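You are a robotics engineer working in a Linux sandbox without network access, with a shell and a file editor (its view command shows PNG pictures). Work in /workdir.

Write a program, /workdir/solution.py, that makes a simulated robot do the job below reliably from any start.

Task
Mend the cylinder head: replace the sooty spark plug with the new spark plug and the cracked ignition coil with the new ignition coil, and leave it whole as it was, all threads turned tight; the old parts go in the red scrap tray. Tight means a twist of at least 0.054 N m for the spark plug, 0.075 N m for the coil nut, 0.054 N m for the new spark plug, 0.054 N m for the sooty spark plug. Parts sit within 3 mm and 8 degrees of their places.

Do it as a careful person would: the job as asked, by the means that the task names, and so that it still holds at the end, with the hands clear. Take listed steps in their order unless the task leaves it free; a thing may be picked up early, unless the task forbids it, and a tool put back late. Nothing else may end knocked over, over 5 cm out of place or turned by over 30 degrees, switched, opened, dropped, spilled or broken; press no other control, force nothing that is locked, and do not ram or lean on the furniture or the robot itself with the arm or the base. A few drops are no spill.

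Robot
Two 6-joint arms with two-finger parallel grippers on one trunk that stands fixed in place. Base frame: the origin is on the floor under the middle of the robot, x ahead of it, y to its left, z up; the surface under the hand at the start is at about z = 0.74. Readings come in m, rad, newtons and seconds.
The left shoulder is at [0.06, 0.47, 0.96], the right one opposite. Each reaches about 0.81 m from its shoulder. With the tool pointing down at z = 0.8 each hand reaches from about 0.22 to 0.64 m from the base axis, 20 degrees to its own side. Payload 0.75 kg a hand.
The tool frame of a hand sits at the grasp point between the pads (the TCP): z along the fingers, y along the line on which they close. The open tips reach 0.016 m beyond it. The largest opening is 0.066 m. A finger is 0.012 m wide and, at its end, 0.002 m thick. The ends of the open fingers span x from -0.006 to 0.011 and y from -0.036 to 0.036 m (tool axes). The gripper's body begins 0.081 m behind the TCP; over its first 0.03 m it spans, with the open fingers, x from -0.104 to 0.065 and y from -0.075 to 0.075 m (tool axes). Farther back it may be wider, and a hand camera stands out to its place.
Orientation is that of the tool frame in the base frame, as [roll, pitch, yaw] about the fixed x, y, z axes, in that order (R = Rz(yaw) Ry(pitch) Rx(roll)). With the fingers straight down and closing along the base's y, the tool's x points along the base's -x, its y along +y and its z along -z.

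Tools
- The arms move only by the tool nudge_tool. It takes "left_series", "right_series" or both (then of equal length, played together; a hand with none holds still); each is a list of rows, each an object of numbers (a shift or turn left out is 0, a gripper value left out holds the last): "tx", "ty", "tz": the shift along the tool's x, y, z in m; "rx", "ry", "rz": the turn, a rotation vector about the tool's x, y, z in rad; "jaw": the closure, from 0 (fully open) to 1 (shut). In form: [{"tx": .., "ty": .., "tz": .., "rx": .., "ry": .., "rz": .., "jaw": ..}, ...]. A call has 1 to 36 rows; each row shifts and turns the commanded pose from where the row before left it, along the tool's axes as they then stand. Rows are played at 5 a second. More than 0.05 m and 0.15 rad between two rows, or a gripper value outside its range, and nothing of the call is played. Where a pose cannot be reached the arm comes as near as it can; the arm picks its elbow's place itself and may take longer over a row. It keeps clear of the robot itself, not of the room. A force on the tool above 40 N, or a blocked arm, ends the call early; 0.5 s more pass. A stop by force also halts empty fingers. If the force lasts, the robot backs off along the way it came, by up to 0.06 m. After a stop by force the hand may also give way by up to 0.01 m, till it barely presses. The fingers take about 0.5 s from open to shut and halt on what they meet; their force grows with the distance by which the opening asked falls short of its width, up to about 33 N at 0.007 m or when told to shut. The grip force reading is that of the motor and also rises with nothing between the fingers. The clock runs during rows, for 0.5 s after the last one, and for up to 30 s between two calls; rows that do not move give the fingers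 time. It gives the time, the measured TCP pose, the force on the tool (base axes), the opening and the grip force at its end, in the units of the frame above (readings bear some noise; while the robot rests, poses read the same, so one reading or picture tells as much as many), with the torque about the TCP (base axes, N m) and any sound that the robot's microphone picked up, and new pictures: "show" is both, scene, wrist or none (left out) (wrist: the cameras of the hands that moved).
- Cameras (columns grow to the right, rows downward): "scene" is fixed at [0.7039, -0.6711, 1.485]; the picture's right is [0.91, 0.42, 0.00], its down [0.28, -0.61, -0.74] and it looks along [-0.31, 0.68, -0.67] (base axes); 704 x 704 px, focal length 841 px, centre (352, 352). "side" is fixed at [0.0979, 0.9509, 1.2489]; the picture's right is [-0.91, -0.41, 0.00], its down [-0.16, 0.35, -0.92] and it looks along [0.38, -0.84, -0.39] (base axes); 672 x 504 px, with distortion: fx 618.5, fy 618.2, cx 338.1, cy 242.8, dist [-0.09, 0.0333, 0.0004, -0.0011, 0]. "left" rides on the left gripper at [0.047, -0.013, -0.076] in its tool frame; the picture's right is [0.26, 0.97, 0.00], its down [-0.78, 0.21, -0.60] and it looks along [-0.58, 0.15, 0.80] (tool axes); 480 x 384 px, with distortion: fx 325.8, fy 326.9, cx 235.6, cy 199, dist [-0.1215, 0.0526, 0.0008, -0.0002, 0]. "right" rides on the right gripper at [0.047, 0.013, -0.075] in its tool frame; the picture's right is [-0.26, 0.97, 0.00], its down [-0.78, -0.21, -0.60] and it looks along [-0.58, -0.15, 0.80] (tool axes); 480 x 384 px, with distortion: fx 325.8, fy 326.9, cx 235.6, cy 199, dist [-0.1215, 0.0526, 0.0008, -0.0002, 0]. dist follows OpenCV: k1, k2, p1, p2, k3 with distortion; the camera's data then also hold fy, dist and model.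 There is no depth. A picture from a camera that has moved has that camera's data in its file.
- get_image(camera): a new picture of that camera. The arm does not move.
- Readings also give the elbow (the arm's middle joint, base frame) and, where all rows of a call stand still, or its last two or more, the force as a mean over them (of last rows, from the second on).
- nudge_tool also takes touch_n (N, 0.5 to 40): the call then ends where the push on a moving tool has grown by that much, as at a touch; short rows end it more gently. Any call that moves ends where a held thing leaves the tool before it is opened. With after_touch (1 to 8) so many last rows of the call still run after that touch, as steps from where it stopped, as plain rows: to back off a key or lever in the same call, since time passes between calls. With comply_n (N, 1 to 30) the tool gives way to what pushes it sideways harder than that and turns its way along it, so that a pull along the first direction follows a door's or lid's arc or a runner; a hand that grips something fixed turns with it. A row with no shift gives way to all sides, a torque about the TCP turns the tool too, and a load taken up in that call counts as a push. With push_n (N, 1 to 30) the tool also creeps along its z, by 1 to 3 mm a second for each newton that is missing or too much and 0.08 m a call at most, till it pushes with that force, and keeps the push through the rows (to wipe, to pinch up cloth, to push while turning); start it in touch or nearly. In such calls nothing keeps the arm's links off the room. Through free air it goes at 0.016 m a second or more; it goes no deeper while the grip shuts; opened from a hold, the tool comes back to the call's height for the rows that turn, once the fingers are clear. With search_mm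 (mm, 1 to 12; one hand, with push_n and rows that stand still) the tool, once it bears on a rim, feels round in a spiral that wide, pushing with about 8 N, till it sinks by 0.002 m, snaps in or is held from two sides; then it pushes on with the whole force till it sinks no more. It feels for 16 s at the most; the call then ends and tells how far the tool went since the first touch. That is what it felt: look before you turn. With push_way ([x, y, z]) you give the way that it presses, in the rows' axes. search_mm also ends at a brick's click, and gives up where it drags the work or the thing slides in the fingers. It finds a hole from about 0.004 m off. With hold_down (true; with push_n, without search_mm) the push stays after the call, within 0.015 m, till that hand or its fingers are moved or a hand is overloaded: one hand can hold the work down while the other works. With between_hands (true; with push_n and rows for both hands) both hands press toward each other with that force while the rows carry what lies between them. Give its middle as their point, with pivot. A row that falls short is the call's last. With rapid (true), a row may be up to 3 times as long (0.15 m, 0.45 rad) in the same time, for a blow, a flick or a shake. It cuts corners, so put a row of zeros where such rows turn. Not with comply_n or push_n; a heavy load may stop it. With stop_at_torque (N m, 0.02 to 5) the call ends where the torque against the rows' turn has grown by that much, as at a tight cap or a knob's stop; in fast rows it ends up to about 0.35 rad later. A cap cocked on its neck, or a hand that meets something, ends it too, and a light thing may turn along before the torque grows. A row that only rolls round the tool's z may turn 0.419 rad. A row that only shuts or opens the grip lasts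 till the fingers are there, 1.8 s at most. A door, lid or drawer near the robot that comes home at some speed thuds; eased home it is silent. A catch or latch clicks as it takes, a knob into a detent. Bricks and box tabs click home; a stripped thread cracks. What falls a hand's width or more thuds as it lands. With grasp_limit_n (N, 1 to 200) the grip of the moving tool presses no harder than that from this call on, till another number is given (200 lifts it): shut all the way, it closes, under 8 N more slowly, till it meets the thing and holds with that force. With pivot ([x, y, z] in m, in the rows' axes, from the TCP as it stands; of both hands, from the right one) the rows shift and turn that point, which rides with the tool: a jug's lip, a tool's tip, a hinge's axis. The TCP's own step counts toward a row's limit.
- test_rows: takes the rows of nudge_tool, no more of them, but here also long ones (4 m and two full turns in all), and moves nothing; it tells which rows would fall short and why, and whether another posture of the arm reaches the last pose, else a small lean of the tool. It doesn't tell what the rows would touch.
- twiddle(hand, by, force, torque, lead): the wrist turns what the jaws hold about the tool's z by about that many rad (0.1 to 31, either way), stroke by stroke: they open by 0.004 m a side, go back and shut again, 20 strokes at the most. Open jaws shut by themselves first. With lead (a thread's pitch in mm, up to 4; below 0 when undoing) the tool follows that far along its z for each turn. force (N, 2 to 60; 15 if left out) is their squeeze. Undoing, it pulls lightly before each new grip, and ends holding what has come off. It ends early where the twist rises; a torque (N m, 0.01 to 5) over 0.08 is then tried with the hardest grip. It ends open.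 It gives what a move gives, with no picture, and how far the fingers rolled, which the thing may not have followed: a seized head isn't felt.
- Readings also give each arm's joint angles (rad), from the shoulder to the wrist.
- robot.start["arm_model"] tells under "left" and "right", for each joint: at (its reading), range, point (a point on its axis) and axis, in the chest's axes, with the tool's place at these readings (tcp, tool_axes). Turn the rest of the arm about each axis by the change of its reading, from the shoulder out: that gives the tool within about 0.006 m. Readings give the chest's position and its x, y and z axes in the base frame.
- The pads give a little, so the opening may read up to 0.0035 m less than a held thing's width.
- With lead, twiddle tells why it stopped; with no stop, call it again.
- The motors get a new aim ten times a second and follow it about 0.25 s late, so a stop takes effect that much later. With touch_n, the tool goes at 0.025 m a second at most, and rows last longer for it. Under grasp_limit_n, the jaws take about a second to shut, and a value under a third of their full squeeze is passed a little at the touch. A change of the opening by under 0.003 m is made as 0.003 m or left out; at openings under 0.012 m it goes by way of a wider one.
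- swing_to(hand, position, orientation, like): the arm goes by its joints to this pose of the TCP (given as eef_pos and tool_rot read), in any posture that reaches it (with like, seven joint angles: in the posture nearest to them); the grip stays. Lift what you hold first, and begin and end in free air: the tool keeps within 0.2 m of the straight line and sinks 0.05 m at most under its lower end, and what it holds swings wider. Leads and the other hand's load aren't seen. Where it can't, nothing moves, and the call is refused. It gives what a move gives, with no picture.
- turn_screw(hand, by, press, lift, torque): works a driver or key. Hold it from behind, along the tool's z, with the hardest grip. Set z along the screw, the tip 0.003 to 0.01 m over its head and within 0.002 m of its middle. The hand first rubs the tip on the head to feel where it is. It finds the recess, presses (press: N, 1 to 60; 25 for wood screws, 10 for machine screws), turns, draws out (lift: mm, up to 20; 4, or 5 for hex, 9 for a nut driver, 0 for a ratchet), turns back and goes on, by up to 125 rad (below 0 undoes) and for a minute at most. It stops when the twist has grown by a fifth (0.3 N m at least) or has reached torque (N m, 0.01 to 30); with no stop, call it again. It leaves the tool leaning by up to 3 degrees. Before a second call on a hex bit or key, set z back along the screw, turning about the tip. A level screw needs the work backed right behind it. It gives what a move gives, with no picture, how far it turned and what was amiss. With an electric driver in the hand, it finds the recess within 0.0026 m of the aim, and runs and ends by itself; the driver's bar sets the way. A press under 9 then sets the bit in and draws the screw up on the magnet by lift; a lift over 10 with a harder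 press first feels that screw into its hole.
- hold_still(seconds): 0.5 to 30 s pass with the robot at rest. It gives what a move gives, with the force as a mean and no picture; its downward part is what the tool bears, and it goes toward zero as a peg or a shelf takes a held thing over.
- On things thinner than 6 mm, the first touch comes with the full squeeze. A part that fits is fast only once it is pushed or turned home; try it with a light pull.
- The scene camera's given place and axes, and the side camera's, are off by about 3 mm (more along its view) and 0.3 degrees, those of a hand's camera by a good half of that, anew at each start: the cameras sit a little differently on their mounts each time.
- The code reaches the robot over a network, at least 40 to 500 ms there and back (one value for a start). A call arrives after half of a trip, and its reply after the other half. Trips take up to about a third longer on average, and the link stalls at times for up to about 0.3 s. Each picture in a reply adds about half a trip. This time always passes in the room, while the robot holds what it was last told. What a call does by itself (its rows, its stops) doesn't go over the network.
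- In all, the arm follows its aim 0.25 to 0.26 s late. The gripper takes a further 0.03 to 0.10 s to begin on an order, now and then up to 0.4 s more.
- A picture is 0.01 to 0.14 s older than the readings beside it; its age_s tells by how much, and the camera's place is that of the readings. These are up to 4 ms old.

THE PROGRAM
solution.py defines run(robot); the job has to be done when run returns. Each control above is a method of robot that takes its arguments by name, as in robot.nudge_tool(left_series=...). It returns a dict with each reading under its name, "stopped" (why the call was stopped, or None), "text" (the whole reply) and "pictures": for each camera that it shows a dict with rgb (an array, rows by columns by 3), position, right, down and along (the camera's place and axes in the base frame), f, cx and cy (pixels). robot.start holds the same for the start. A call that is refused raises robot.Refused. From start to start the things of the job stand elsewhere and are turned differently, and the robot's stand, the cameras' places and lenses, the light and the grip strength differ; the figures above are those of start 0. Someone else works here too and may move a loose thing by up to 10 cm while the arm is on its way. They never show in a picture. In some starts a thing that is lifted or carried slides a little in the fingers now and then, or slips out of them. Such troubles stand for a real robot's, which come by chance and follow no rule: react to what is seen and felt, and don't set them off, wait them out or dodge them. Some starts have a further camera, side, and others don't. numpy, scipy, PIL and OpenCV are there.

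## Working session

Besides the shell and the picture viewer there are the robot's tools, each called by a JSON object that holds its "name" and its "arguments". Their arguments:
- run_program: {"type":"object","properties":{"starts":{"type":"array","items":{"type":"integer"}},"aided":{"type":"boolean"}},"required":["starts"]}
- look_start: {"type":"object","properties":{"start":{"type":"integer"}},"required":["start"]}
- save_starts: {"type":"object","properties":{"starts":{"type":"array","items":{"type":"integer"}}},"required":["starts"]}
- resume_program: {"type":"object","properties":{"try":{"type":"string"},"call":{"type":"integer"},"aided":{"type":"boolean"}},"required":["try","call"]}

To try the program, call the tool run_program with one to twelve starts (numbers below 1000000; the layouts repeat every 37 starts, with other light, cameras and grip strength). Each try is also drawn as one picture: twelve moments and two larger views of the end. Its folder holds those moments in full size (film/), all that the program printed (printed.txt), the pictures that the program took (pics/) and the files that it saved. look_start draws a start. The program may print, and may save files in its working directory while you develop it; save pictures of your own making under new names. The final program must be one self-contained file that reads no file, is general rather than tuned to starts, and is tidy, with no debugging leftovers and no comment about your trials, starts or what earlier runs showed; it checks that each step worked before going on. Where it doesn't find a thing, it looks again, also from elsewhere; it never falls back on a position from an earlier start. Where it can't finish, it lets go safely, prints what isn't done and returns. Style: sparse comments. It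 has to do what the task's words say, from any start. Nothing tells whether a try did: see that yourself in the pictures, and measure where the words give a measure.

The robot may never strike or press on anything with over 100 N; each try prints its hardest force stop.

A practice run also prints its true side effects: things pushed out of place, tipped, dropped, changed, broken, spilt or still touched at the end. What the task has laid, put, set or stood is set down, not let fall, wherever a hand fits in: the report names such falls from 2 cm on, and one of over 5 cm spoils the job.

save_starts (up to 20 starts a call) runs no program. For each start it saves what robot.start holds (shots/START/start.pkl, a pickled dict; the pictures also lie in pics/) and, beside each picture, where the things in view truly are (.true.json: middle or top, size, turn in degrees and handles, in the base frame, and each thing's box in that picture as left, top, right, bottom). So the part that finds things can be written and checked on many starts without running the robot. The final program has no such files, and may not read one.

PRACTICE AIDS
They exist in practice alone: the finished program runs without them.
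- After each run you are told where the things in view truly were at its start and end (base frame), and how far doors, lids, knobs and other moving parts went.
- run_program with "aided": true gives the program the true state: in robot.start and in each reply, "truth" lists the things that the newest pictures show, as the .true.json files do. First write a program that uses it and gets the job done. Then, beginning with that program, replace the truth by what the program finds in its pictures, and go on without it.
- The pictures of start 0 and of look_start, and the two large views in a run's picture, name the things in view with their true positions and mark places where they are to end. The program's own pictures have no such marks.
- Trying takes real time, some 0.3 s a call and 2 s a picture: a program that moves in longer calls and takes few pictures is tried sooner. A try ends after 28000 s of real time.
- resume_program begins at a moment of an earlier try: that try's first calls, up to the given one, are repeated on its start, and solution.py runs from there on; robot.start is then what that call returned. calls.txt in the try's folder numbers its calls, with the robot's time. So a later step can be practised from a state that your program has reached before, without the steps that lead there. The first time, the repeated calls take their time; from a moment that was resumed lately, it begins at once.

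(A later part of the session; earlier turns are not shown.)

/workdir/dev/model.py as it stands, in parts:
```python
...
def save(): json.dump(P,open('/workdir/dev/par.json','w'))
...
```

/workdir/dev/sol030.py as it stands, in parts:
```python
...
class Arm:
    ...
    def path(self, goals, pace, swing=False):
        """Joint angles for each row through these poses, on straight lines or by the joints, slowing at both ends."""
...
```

{"name": "run_program", "arguments": {"starts": [7025,7026,7027,7028,7029,7030,7031,7032,7033,7034,7035,7036]}}

```text
start 7025: the program ran to its end; ended at 727 s after 282 calls; force stops 0; side effects: none; picture: runs/030_start7025/film.png
truly, at the start (base frame, m): cylinder head middle [0.405, -0.105, 0.814], turned -90.0 degrees; spark plug middle [0.383, -0.023, 0.834], turned -90.0 degrees; ignition coil middle [0.378, -0.026, 0.871], turned -90.0 degrees; coil nut middle [0.352, -0.045, 0.886], turned -90.0 degrees; spark plug middle [0.383, -0.105, 0.834], turned -90.0 degrees; ignition coil middle [0.378, -0.108, 0.871], turned -90.0 degrees; coil nut middle [0.352, -0.127, 0.886], turned -90.0 degrees; new spark plug middle [0.47, -0.325, 0.781], turned -101.0 degrees; new ignition coil middle [0.453, -0.389, 0.778], turned -101.0 degrees; coil nut middle [0.352, -0.209, 0.886], turned -90.0 degrees; sooty spark plug middle [0.383, -0.187, 0.834], turned -90.0 degrees; cracked ignition coil middle [0.378, -0.19, 0.871], turned -90.0 degrees; red scrap tray top [0.34, 0.175, 0.744], turned -90.0 degrees; red scrap tray middle [0.34, 0.175, 0.755], turned -90.0 degrees; leaflet middle [0.616, 0.128, 0.873], turned -89.0 degrees
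truly, at the end (base frame, m): cylinder head middle [0.405, -0.105, 0.814], turned -90.0 degrees; spark plug middle [0.383, -0.023, 0.834], turned -90.0 degrees; ignition coil middle [0.378, -0.026, 0.871], turned -90.0 degrees; coil nut middle [0.352, -0.045, 0.886], turned -90.0 degrees; spark plug middle [0.383, -0.105, 0.834], turned -90.0 degrees; ignition coil middle [0.378, -0.108, 0.871], turned -90.0 degrees; coil nut middle [0.352, -0.127, 0.886], turned -90.0 degrees; new spark plug middle [0.383, -0.187, 0.834], turned -58.0 degrees; new ignition coil middle [0.378, -0.19, 0.871], turned -90.0 degrees; coil nut middle [0.352, -0.209, 0.886], turned -62.0 degrees; sooty spark plug middle [0.343, 0.144, 0.751], turned 42.0 degrees; cracked ignition coil middle [0.346, 0.214, 0.76], turned -132.0 degrees; red scrap tray top [0.34, 0.175, 0.744], turned -90.0 degrees; spares block middle [0.461, -0.361, 0.754], turned -101.0 degrees; red scrap tray middle [0.34, 0.175, 0.755], turned -90.0 degrees
Done: the new spark plug and coil are fitted, the threads are tight, and the old parts lie in the tray.

start 7026: the program ran to its end; ended at 720 s after 287 calls; force stops 0; side effects: none; picture: runs/030_start7026/film.png
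truly, at the start (base frame, m): cylinder head middle [0.455, -0.005, 0.814], turned -90.0 degrees; spark plug middle [0.433, 0.077, 0.834], turned -90.0 degrees; ignition coil middle [0.428, 0.074, 0.871], turned -90.0 degrees; coil nut middle [0.402, 0.055, 0.886], turned -90.0 degrees; spark plug middle [0.433, -0.005, 0.834], turned -90.0 degrees; ignition coil middle [0.428, -0.008, 0.871], turned -90.0 degrees; coil nut middle [0.402, -0.027, 0.886], turned -90.0 degrees; new spark plug middle [0.395, -0.192, 0.781], turned -117.0 degrees; new ignition coil middle [0.361, -0.249, 0.778], turned -117.0 degrees; coil nut middle [0.402, -0.109, 0.886], turned -90.0 degrees; sooty spark plug middle [0.433, -0.087, 0.834], turned -90.0 degrees; cracked ignition coil middle [0.428, -0.09, 0.871], turned -90.0 degrees; red scrap tray top [0.39, 0.275, 0.744], turned -90.0 degrees; spares block middle [0.379, -0.224, 0.754], turned -117.0 degrees; red scrap tray middle [0.39, 0.275, 0.755], turned -90.0 degrees
truly, at the end (base frame, m): cylinder head middle [0.455, -0.005, 0.814], turned -90.0 degrees; spark plug middle [0.433, 0.077, 0.834], turned -90.0 degrees; ignition coil middle [0.428, 0.074, 0.871], turned -90.0 degrees; coil nut middle [0.402, 0.055, 0.886], turned -90.0 degrees; spark plug middle [0.433, -0.005, 0.834], turned -90.0 degrees; ignition coil middle [0.428, -0.008, 0.871], turned -90.0 degrees; coil nut middle [0.402, -0.027, 0.886], turned -90.0 degrees; new spark plug middle [0.433, -0.087, 0.834], turned -71.0 degrees; new ignition coil middle [0.428, -0.09, 0.871], turned -89.0 degrees; coil nut middle [0.402, -0.109, 0.886], turned -55.0 degrees; sooty spark plug middle [0.394, 0.241, 0.751], turned 40.0 degrees; cracked ignition coil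 middle [0.392, 0.312, 0.76], turned -116.0 degrees; red scrap tray top [0.39, 0.275, 0.744], turned -90.0 degrees; red scrap tray middle [0.39, 0.275, 0.755], turned -90.0 degrees; spares block middle [0.378, -0.224, 0.754], turned -117.0 degrees; leaflet middle [0.653, 0.283, 0.873], turned -80.0 degrees
Done: the new spark plug and coil are fitted, the threads are tight, and the old parts lie in the tray.

start 7027: the program ran to its end; ended at 703 s after 285 calls; force stops 0; side effects: none; picture: runs/030_start7027/film.png
truly, at the start (base frame, m): cylinder head middle [0.505, -0.055, 0.814], turned -90.0 degrees; spark plug middle [0.483, 0.027, 0.834], turned -90.0 degrees; ignition coil middle [0.478, 0.024, 0.871], turned -90.0 degrees; coil nut middle [0.452, 0.005, 0.886], turned -90.0 degrees; spark plug middle [0.483, -0.055, 0.834], turned -90.0 degrees; ignition coil middle [0.478, -0.058, 0.871], turned -90.0 degrees; coil nut middle [0.452, -0.077, 0.886], turned -90.0 degrees; new spark plug middle [0.467, -0.273, 0.781], turned -125.0 degrees; new ignition coil middle [0.424, -0.324, 0.778], turned -125.0 degrees; coil nut middle [0.452, -0.159, 0.886], turned -90.0 degrees; sooty spark plug middle [0.483, -0.137, 0.834], turned -90.0 degrees; cracked ignition coil middle [0.478, -0.14, 0.871], turned -90.0 degrees; red scrap tray top [0.44, 0.225, 0.744], turned -90.0 degrees; spares block middle [0.446, -0.302, 0.754], turned -125.0 degrees; red scrap tray middle [0.44, 0.225, 0.755], turned -90.0 degrees
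truly, at the end (base frame, m): cylinder head middle [0.505, -0.055, 0.814], turned -90.0 degrees; spark plug middle [0.483, 0.027, 0.834], turned -90.0 degrees; ignition coil middle [0.478, 0.024, 0.871], turned -90.0 degrees; coil nut middle [0.452, 0.005, 0.886], turned -90.0 degrees; spark plug middle [0.483, -0.055, 0.834], turned -90.0 degrees; ignition coil middle [0.478, -0.058, 0.871], turned -90.0 degrees; coil nut middle [0.452, -0.077, 0.886], turned -90.0 degrees; new spark plug middle [0.483, -0.137, 0.834], turned -90.0 degrees; new ignition coil middle [0.478, -0.14, 0.871], turned -89.0 degrees; coil nut middle [0.452, -0.159, 0.886], turned -1.0 degrees; sooty spark plug middle [0.44, 0.189, 0.751], turned 52.0 degrees; cracked ignition coil middle [0.44, 0.261, 0.76], turned -120.0 degrees; red scrap tray top [0.44, 0.225, 0.744], turned -90.0 degrees; spares block middle [0.444, -0.303, 0.754], turned -125.0 degrees; red scrap tray middle [0.44, 0.225, 0.755], turned -90.0 degrees
Done: the new spark plug and coil are fitted, the threads are tight, and the old parts lie in the tray.

start 7028: the program ran to its end; ended at 758 s after 285 calls; force stops 0; side effects: none; picture: runs/030_start7028/film.png
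truly, at the start (base frame, m): cylinder head middle [0.455, -0.155, 0.814], turned -90.0 degrees; spark plug middle [0.433, -0.073, 0.834], turned -90.0 degrees; ignition coil middle [0.428, -0.076, 0.871], turned -90.0 degrees; coil nut middle [0.402, -0.095, 0.886], turned -90.0 degrees; spark plug middle [0.433, -0.155, 0.834], turned -90.0 degrees; ignition coil middle [0.428, -0.158, 0.871], turned -90.0 degrees; coil nut middle [0.402, -0.177, 0.886], turned -90.0 degrees; new spark plug middle [0.468, -0.419, 0.781], turned -83.0 degrees; new ignition coil middle [0.471, -0.486, 0.778], turned -83.0 degrees; coil nut middle [0.402, -0.259, 0.886], turned -90.0 degrees; sooty spark plug middle [0.433, -0.237, 0.834], turned -90.0 degrees; cracked ignition coil middle [0.428, -0.24, 0.871], turned -90.0 degrees; red scrap tray top [0.39, 0.125, 0.744], turned -90.0 degrees; red scrap tray middle [0.39, 0.125, 0.755], turned -90.0 degrees; spares block middle [0.472, -0.454, 0.754], turned -83.0 degrees
truly, at the end (base frame, m): cylinder head middle [0.455, -0.155, 0.814], turned -90.0 degrees; spark plug middle [0.433, -0.073, 0.834], turned -90.0 degrees; ignition coil middle [0.428, -0.076, 0.871], turned -90.0 degrees; coil nut middle [0.402, -0.095, 0.886], turned -90.0 degrees; spark plug middle [0.433, -0.155, 0.834], turned -90.0 degrees; ignition coil middle [0.428, -0.158, 0.871], turned -90.0 degrees; coil nut middle [0.402, -0.177, 0.886], turned -90.0 degrees; new spark plug middle [0.433, -0.237, 0.834], turned -53.0 degrees; new ignition coil middle [0.428, -0.24, 0.871], turned -90.0 degrees; coil nut middle [0.402, -0.259, 0.886], turned -62.0 degrees; sooty spark plug middle [0.397, 0.097, 0.751], turned 43.0 degrees; cracked ignition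 coil middle [0.397, 0.168, 0.76], turned -133.0 degrees; red scrap tray top [0.39, 0.125, 0.744], turned -90.0 degrees; spares block middle [0.471, -0.455, 0.754], turned -83.0 degrees; red scrap tray middle [0.39, 0.125, 0.755], turned -90.0 degrees
Done: the new spark plug and coil are fitted, the threads are tight, and the old parts lie in the tray.

start 7029: the program ran to its end; ended at 787 s after 313 calls; force stops 1, the hardest at 40 N; side effects: none; picture: runs/030_start7029/film.png
truly, at the start (base frame, m): cylinder head middle [0.455, -0.005, 0.814], turned -90.0 degrees; spark plug middle [0.433, 0.077, 0.834], turned -90.0 degrees; ignition coil middle [0.428, 0.074, 0.871], turned -90.0 degrees; coil nut middle [0.402, 0.055, 0.886], turned -90.0 degrees; spark plug middle [0.433, -0.005, 0.834], turned -90.0 degrees; ignition coil middle [0.428, -0.008, 0.871], turned -90.0 degrees; coil nut middle [0.402, -0.027, 0.886], turned -90.0 degrees; new spark plug middle [0.353, -0.206, 0.781], turned -104.0 degrees; new ignition coil middle [0.333, -0.27, 0.778], turned -104.0 degrees; coil nut middle [0.402, -0.109, 0.886], turned -90.0 degrees; sooty spark plug middle [0.433, -0.087, 0.834], turned -90.0 degrees; cracked ignition coil middle [0.428, -0.09, 0.871], turned -90.0 degrees; red scrap tray top [0.39, 0.275, 0.744], turned -90.0 degrees; red scrap tray middle [0.39, 0.275, 0.755], turned -90.0 degrees; spares block middle [0.345, -0.241, 0.754], turned -104.0 degrees; leaflet middle [0.701, 0.164, 0.873], turned -95.0 degrees
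truly, at the end (base frame, m): cylinder head middle [0.455, -0.005, 0.814], turned -90.0 degrees; spark plug middle [0.433, 0.077, 0.834], turned -90.0 degrees; ignition coil middle [0.428, 0.074, 0.871], turned -90.0 degrees; coil nut middle [0.402, 0.055, 0.886], turned -90.0 degrees; spark plug middle [0.433, -0.005, 0.834], turned -90.0 degrees; ignition coil middle [0.428, -0.008, 0.871], turned -90.0 degrees; coil nut middle [0.402, -0.027, 0.886], turned -90.0 degrees; new spark plug middle [0.433, -0.087, 0.834], turned -57.0 degrees; new ignition coil middle [0.428, -0.09, 0.871], turned -90.0 degrees; coil nut middle [0.402, -0.109, 0.886], turned 58.0 degrees; sooty spark plug middle [0.391, 0.236, 0.751], turned 55.0 degrees; cracked ignition coil middle [0.391, 0.312, 0.76], turned -115.0 degrees; red scrap tray top [0.39, 0.275, 0.744], turned -90.0 degrees; red scrap tray middle [0.39, 0.275, 0.755], turned -90.0 degrees; spares block middle [0.343, -0.242, 0.754], turned -103.0 degrees
Mishap: the fingers missed the coil nut
Mishap: the coil nut slipped out of the fingers
Done: the new spark plug and coil are fitted, the threads are tight, and the old parts lie in the tray.

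start 7030: the program ran to its end; ended at 797 s after 293 calls; force stops 0; side effects: none; picture: runs/030_start7030/film.png
truly, at the start (base frame, m): cylinder head middle [0.455, -0.005, 0.814], turned -90.0 degrees; spark plug middle [0.433, 0.077, 0.834], turned -90.0 degrees; ignition coil middle [0.428, 0.074, 0.871], turned -90.0 degrees; coil nut middle [0.402, 0.055, 0.886], turned -90.0 degrees; spark plug middle [0.433, -0.005, 0.834], turned -90.0 degrees; ignition coil middle [0.428, -0.008, 0.871], turned -90.0 degrees; coil nut middle [0.402, -0.027, 0.886], turned -90.0 degrees; new spark plug middle [0.418, -0.25, 0.781], turned -82.0 degrees; new ignition coil middle [0.422, -0.317, 0.778], turned -82.0 degrees; coil nut middle [0.402, -0.109, 0.886], turned -90.0 degrees; sooty spark plug middle [0.433, -0.087, 0.834], turned -90.0 degrees; cracked ignition coil middle [0.428, -0.09, 0.871], turned -90.0 degrees; red scrap tray top [0.39, 0.275, 0.744], turned -90.0 degrees; spares block middle [0.423, -0.286, 0.754], turned -82.0 degrees; red scrap tray middle [0.39, 0.275, 0.755], turned -90.0 degrees
truly, at the end (base frame, m): cylinder head middle [0.455, -0.005, 0.814], turned -90.0 degrees; spark plug middle [0.433, 0.077, 0.834], turned -90.0 degrees; ignition coil middle [0.428, 0.074, 0.871], turned -90.0 degrees; coil nut middle [0.402, 0.055, 0.886], turned -90.0 degrees; spark plug middle [0.433, -0.005, 0.834], turned -90.0 degrees; ignition coil middle [0.428, -0.008, 0.871], turned -90.0 degrees; coil nut middle [0.402, -0.027, 0.886], turned -90.0 degrees; new spark plug middle [0.433, -0.087, 0.834], turned -36.0 degrees; new ignition coil middle [0.428, -0.09, 0.871], turned -89.0 degrees; coil nut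 middle [0.402, -0.109, 0.886], turned -62.0 degrees; sooty spark plug middle [0.39, 0.239, 0.751], turned 40.0 degrees; cracked ignition coil middle [0.39, 0.311, 0.76], turned -116.0 degrees; red scrap tray top [0.39, 0.275, 0.744], turned -90.0 degrees; spares block middle [0.42, -0.288, 0.754], turned -82.0 degrees; red scrap tray middle [0.39, 0.275, 0.755], turned -90.0 degrees; leaflet middle [0.696, 0.34, 0.873], turned -92.0 degrees
Done: the new spark plug and coil are fitted, the threads are tight, and the old parts lie in the tray.

start 7031: the program ran to its end; ended at 686 s after 273 calls; force stops 0; side effects: none; picture: runs/030_start7031/film.png
truly, at the start (base frame, m): cylinder head middle [0.405, -0.055, 0.814], turned -90.0 degrees; spark plug middle [0.383, 0.027, 0.834], turned -90.0 degrees; ignition coil middle [0.378, 0.024, 0.871], turned -90.0 degrees; coil nut middle [0.352, 0.005, 0.886], turned -90.0 degrees; spark plug middle [0.383, -0.055, 0.834], turned -90.0 degrees; ignition coil middle [0.378, -0.058, 0.871], turned -90.0 degrees; coil nut middle [0.352, -0.077, 0.886], turned -90.0 degrees; new spark plug middle [0.437, -0.315, 0.781], turned -124.0 degrees; new ignition coil middle [0.396, -0.367, 0.778], turned -124.0 degrees; coil nut middle [0.352, -0.159, 0.886], turned -90.0 degrees; sooty spark plug middle [0.383, -0.137, 0.834], turned -90.0 degrees; cracked ignition coil middle [0.378, -0.14, 0.871], turned -90.0 degrees; red scrap tray top [0.34, 0.225, 0.744], turned -90.0 degrees; red scrap tray middle [0.34, 0.225, 0.755], turned -90.0 degrees; spares block middle [0.417, -0.344, 0.754], turned -124.0 degrees; leaflet middle [0.618, 0.12, 0.873], turned -89.0 degrees
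truly, at the end (base frame, m): cylinder head middle [0.405, -0.055, 0.814], turned -90.0 degrees; spark plug middle [0.383, 0.027, 0.834], turned -90.0 degrees; ignition coil middle [0.378, 0.024, 0.871], turned -90.0 degrees; coil nut middle [0.352, 0.005, 0.886], turned -90.0 degrees; spark plug middle [0.383, -0.055, 0.834], turned -90.0 degrees; ignition coil middle [0.378, -0.058, 0.871], turned -90.0 degrees; coil nut middle [0.352, -0.077, 0.886], turned -90.0 degrees; new spark plug middle [0.383, -0.137, 0.834], turned -80.0 degrees; new ignition coil middle [0.378, -0.14, 0.871], turned -90.0 degrees; coil nut middle [0.352, -0.159, 0.886], turned -2.0 degrees; sooty spark plug middle [0.344, 0.192, 0.751], turned 52.0 degrees; cracked ignition coil middle [0.34, 0.26, 0.76], turned -125.0 degrees; red scrap tray top [0.34, 0.225, 0.744], turned -90.0 degrees; spares block middle [0.416, -0.345, 0.754], turned -124.0 degrees; red scrap tray middle [0.34, 0.225, 0.755], turned -90.0 degrees
Done: the new spark plug and coil are fitted, the threads are tight, and the old parts lie in the tray.

start 7032: the program ran to its end; ended at 810 s after 292 calls; force stops 0; side effects: none; picture: runs/030_start7032/film.png
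truly, at the start (base frame, m): cylinder head middle [0.455, -0.005, 0.814], turned -90.0 degrees; spark plug middle [0.433, 0.077, 0.834], turned -90.0 degrees; ignition coil middle [0.428, 0.074, 0.871], turned -90.0 degrees; coil nut middle [0.402, 0.055, 0.886], turned -90.0 degrees; spark plug middle [0.433, -0.005, 0.834], turned -90.0 degrees; ignition coil middle [0.428, -0.008, 0.871], turned -90.0 degrees; coil nut middle [0.402, -0.027, 0.886], turned -90.0 degrees; new spark plug middle [0.286, -0.17, 0.781], turned -81.0 degrees; new ignition coil middle [0.292, -0.236, 0.778], turned -81.0 degrees; coil nut middle [0.402, -0.109, 0.886], turned -90.0 degrees; sooty spark plug middle [0.433, -0.087, 0.834], turned -90.0 degrees; cracked ignition coil middle [0.428, -0.09, 0.871], turned -90.0 degrees; red scrap tray top [0.39, 0.275, 0.744], turned -90.0 degrees; spares block middle [0.292, -0.205, 0.754], turned -81.0 degrees; red scrap tray middle [0.39, 0.275, 0.755], turned -90.0 degrees; leaflet middle [0.654, 0.193, 0.873], turned -81.0 degrees
truly, at the end (base frame, m): cylinder head middle [0.455, -0.005, 0.814], turned -90.0 degrees; spark plug middle [0.433, 0.077, 0.834], turned -90.0 degrees; ignition coil middle [0.428, 0.074, 0.871], turned -90.0 degrees; coil nut middle [0.402, 0.055, 0.886], turned -90.0 degrees; spark plug middle [0.433, -0.005, 0.834], turned -90.0 degrees; ignition coil middle [0.428, -0.008, 0.871], turned -90.0 degrees; coil nut middle [0.402, -0.027, 0.886], turned -90.0 degrees; new spark plug middle [0.433, -0.087, 0.834], turned -33.0 degrees; new ignition coil middle [0.428, -0.09, 0.871], turned -90.0 degrees; coil nut middle [0.402, -0.109, 0.886], turned -59.0 degrees; sooty spark plug middle [0.394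, 0.239, 0.751], turned 55.0 degrees; cracked ignition coil middle [0.394, 0.311, 0.76], turned -119.0 degrees; red scrap tray top [0.39, 0.275, 0.744], turned -90.0 degrees; red scrap tray middle [0.39, 0.275, 0.755], turned -90.0 degrees; spares block middle [0.291, -0.206, 0.754], turned -81.0 degrees
Done: the new spark plug and coil are fitted, the threads are tight, and the old parts lie in the tray.

start 7033: the program ran to its end; ended at 761 s after 284 calls; force stops 0; side effects: none; picture: runs/030_start7033/film.png
truly, at the start (base frame, m): cylinder head middle [0.455, -0.005, 0.814], turned -90.0 degrees; spark plug middle [0.433, 0.077, 0.834], turned -90.0 degrees; ignition coil middle [0.428, 0.074, 0.871], turned -90.0 degrees; coil nut middle [0.402, 0.055, 0.886], turned -90.0 degrees; spark plug middle [0.433, -0.005, 0.834], turned -90.0 degrees; ignition coil middle [0.428, -0.008, 0.871], turned -90.0 degrees; coil nut middle [0.402, -0.027, 0.886], turned -90.0 degrees; new spark plug middle [0.347, -0.198, 0.781], turned -102.0 degrees; new ignition coil middle [0.329, -0.262, 0.778], turned -102.0 degrees; coil nut middle [0.402, -0.109, 0.886], turned -90.0 degrees; sooty spark plug middle [0.433, -0.087, 0.834], turned -90.0 degrees; cracked ignition coil middle [0.428, -0.09, 0.871], turned -90.0 degrees; red scrap tray top [0.39, 0.275, 0.744], turned -90.0 degrees; spares block middle [0.34, -0.233, 0.754], turned -102.0 degrees; red scrap tray middle [0.39, 0.275, 0.755], turned -90.0 degrees
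truly, at the end (base frame, m): cylinder head middle [0.455, -0.005, 0.814], turned -90.0 degrees; spark plug middle [0.433, 0.077, 0.834], turned -90.0 degrees; ignition coil middle [0.428, 0.074, 0.871], turned -90.0 degrees; coil nut middle [0.402, 0.055, 0.886], turned -90.0 degrees; spark plug middle [0.433, -0.005, 0.834], turned -90.0 degrees; ignition coil middle [0.428, -0.008, 0.871], turned -90.0 degrees; coil nut middle [0.402, -0.027, 0.886], turned -90.0 degrees; new spark plug middle [0.433, -0.087, 0.834], turned -53.0 degrees; new ignition coil middle [0.428, -0.09, 0.871], turned -89.0 degrees; coil nut middle [0.402, -0.109, 0.886], turned -57.0 degrees; sooty spark plug middle [0.391, 0.236, 0.751], turned 40.0 degrees; cracked ignition coil middle [0.393, 0.312, 0.76], turned -116.0 degrees; red scrap tray top [0.39, 0.275, 0.744], turned -90.0 degrees; red scrap tray middle [0.39, 0.275, 0.755], turned -90.0 degrees; spares block middle [0.339, -0.234, 0.754], turned -102.0 degrees
Done: the new spark plug and coil are fitted, the threads are tight, and the old parts lie in the tray.

start 7034: the program ran to its end; ended at 714 s after 270 calls; force stops 0; side effects: none; picture: runs/030_start7034/film.png
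truly, at the start (base frame, m): cylinder head middle [0.405, -0.005, 0.814], turned -90.0 degrees; spark plug middle [0.383, 0.077, 0.834], turned -90.0 degrees; ignition coil middle [0.378, 0.074, 0.871], turned -90.0 degrees; coil nut middle [0.352, 0.055, 0.886], turned -90.0 degrees; spark plug middle [0.383, -0.005, 0.834], turned -90.0 degrees; ignition coil middle [0.378, -0.008, 0.871], turned -90.0 degrees; coil nut middle [0.352, -0.027, 0.886], turned -90.0 degrees; new spark plug middle [0.372, -0.273, 0.781], turned -80.0 degrees; new ignition coil middle [0.379, -0.34, 0.778], turned -80.0 degrees; coil nut middle [0.352, -0.109, 0.886], turned -90.0 degrees; sooty spark plug middle [0.383, -0.087, 0.834], turned -90.0 degrees; cracked ignition coil middle [0.378, -0.09, 0.871], turned -90.0 degrees; red scrap tray top [0.34, 0.275, 0.744], turned -90.0 degrees; red scrap tray middle [0.34, 0.275, 0.755], turned -90.0 degrees; leaflet middle [0.609, 0.326, 0.873], turned -79.0 degrees; spares block middle [0.378, -0.309, 0.754], turned -80.0 degrees
truly, at the end (base frame, m): cylinder head middle [0.405, -0.005, 0.814], turned -90.0 degrees; spark plug middle [0.383, 0.077, 0.834], turned -90.0 degrees; ignition coil middle [0.378, 0.074, 0.871], turned -90.0 degrees; coil nut middle [0.352, 0.055, 0.886], turned -90.0 degrees; spark plug middle [0.383, -0.005, 0.834], turned -90.0 degrees; ignition coil middle [0.378, -0.008, 0.871], turned -90.0 degrees; coil nut middle [0.352, -0.027, 0.886], turned -90.0 degrees; new spark plug middle [0.383, -0.087, 0.834], turned -28.0 degrees; new ignition coil middle [0.378, -0.09, 0.871], turned -90.0 degrees; coil nut middle [0.352, -0.109, 0.886], turned -62.0 degrees; sooty spark plug middle [0.344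, 0.236, 0.751], turned 50.0 degrees; cracked ignition coil middle [0.343, 0.311, 0.76], turned -120.0 degrees; red scrap tray top [0.34, 0.275, 0.744], turned -90.0 degrees; spares block middle [0.376, -0.31, 0.754], turned -80.0 degrees; red scrap tray middle [0.34, 0.275, 0.755], turned -90.0 degrees; leaflet middle [0.609, 0.326, 0.873], turned -79.0 degrees
Done: the new spark plug and coil are fitted, the threads are tight, and the old parts lie in the tray.

start 7035: the program ran to its end; ended at 716 s after 291 calls; force stops 0; side effects: none; picture: runs/030_start7035/film.png
truly, at the start (base frame, m): cylinder head middle [0.405, -0.055, 0.814], turned -90.0 degrees; spark plug middle [0.383, 0.027, 0.834], turned -90.0 degrees; ignition coil middle [0.378, 0.024, 0.871], turned -90.0 degrees; coil nut middle [0.352, 0.005, 0.886], turned -90.0 degrees; spark plug middle [0.383, -0.055, 0.834], turned -90.0 degrees; ignition coil middle [0.378, -0.058, 0.871], turned -90.0 degrees; coil nut middle [0.352, -0.077, 0.886], turned -90.0 degrees; new spark plug middle [0.415, -0.229, 0.781], turned -83.0 degrees; new ignition coil middle [0.418, -0.295, 0.778], turned -83.0 degrees; coil nut middle [0.352, -0.159, 0.886], turned -90.0 degrees; sooty spark plug middle [0.383, -0.137, 0.834], turned -90.0 degrees; cracked ignition coil middle [0.378, -0.14, 0.871], turned -90.0 degrees; red scrap tray top [0.34, 0.225, 0.744], turned -90.0 degrees; red scrap tray middle [0.34, 0.225, 0.755], turned -90.0 degrees; spares block middle [0.419, -0.264, 0.754], turned -83.0 degrees
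truly, at the end (base frame, m): cylinder head middle [0.405, -0.055, 0.814], turned -90.0 degrees; ignition coil middle [0.378, 0.024, 0.871], turned -90.0 degrees; coil nut middle [0.352, 0.005, 0.886], turned -90.0 degrees; spark plug middle [0.383, -0.055, 0.834], turned -90.0 degrees; ignition coil middle [0.378, -0.058, 0.871], turned -90.0 degrees; coil nut middle [0.352, -0.077, 0.886], turned -90.0 degrees; new spark plug middle [0.383, -0.137, 0.834], turned -38.0 degrees; new ignition coil middle [0.378, -0.14, 0.871], turned -90.0 degrees; coil nut middle [0.352, -0.159, 0.886], turned -62.0 degrees; sooty spark plug middle [0.344, 0.187, 0.751], turned 45.0 degrees; cracked ignition coil middle [0.341, 0.26, 0.76], turned -127.0 degrees; red scrap tray top [0.34, 0.225, 0.744], turned -90.0 degrees; spares block middle [0.419, -0.265, 0.754], turned -83.0 degrees; red scrap tray middle [0.34, 0.225, 0.755], turned -90.0 degrees; leaflet middle [0.627, 0.294, 0.873], turned -101.0 degrees
Done: the new spark plug and coil are fitted, the threads are tight, and the old parts lie in the tray.

start 7036: the program ran to its end; ended at 813 s after 301 calls; force stops 0; side effects: none; picture: runs/030_start7036/film.png
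truly, at the start (base frame, m): cylinder head middle [0.455, -0.105, 0.814], turned -90.0 degrees; spark plug middle [0.433, -0.023, 0.834], turned -90.0 degrees; ignition coil middle [0.428, -0.026, 0.871], turned -90.0 degrees; coil nut middle [0.402, -0.045, 0.886], turned -90.0 degrees; spark plug middle [0.433, -0.105, 0.834], turned -90.0 degrees; ignition coil middle [0.428, -0.108, 0.871], turned -90.0 degrees; coil nut middle [0.402, -0.127, 0.886], turned -90.0 degrees; new spark plug middle [0.464, -0.372, 0.781], turned -92.0 degrees; new ignition coil middle [0.457, -0.439, 0.778], turned -92.0 degrees; coil nut middle [0.402, -0.209, 0.886], turned -90.0 degrees; sooty spark plug middle [0.433, -0.187, 0.834], turned -90.0 degrees; cracked ignition coil middle [0.428, -0.19, 0.871], turned -90.0 degrees; red scrap tray top [0.39, 0.175, 0.744], turned -90.0 degrees; red scrap tray middle [0.39, 0.175, 0.755], turned -90.0 degrees; spares block middle [0.463, -0.408, 0.754], turned -92.0 degrees
truly, at the end (base frame, m): cylinder head middle [0.455, -0.105, 0.814], turned -90.0 degrees; spark plug middle [0.433, -0.023, 0.834], turned -90.0 degrees; ignition coil middle [0.428, -0.026, 0.871], turned -90.0 degrees; coil nut middle [0.402, -0.045, 0.886], turned -90.0 degrees; spark plug middle [0.433, -0.105, 0.834], turned -90.0 degrees; ignition coil middle [0.428, -0.108, 0.871], turned -90.0 degrees; coil nut middle [0.402, -0.127, 0.886], turned -90.0 degrees; new spark plug middle [0.433, -0.187, 0.834], turned -63.0 degrees; new ignition coil middle [0.428, -0.19, 0.871], turned -90.0 degrees; coil nut middle [0.402, -0.209, 0.886], turned -58.0 degrees; sooty spark plug middle [0.397, 0.143, 0.751], turned 47.0 degrees; cracked ignition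 coil middle [0.392, 0.215, 0.76], turned -128.0 degrees; red scrap tray top [0.39, 0.175, 0.744], turned -90.0 degrees; spares block middle [0.461, -0.409, 0.754], turned -93.0 degrees; red scrap tray middle [0.39, 0.175, 0.755], turned -90.0 degrees
Done: the new spark plug and coil are fitted, the threads are tight, and the old parts lie in the tray.
```

View /workdir/runs/030_start7029/film.png

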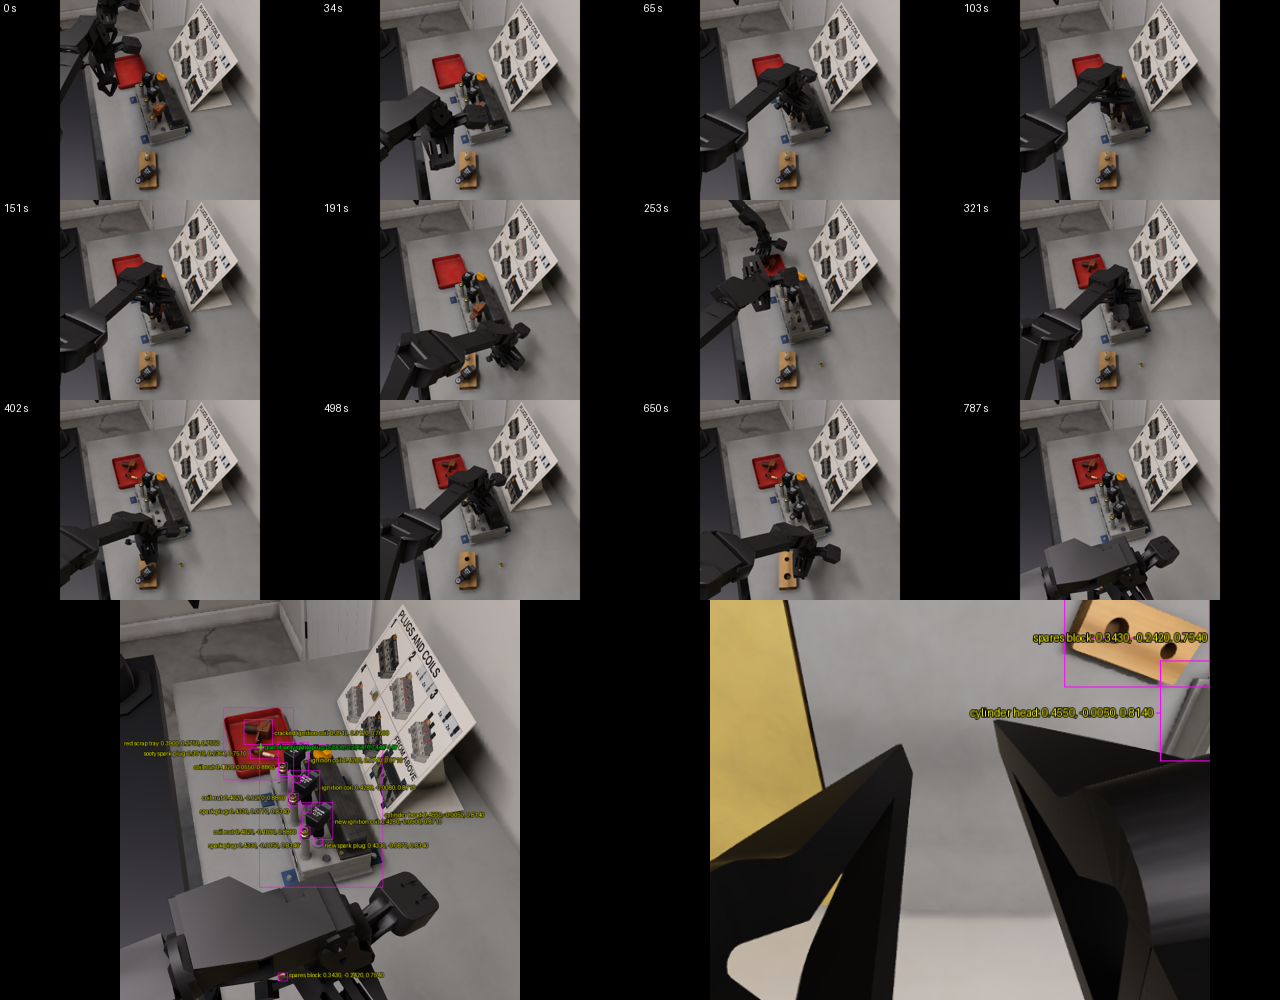

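```bash
cd /workdir && python3 - <<'E'
from PIL import Image, ImageDraw
import glob,os
fs=sorted(glob.glob('runs/030_start7029/pics/*_right.png'))[-24:]
W=Image.new('RGB',(240*6,192*4))
for i,f in enumerate(fs):
    im=Image.open(f).convert('RGB').resize((240,192));ImageDraw.Draw(im).text((3,3),os.path.basename(f)[:3],fill=(255,255,0));W.paste(im,(240*(i%6),192*(i//6)))
W.save('dev/m.png')
E
```

```text
(no output)
```

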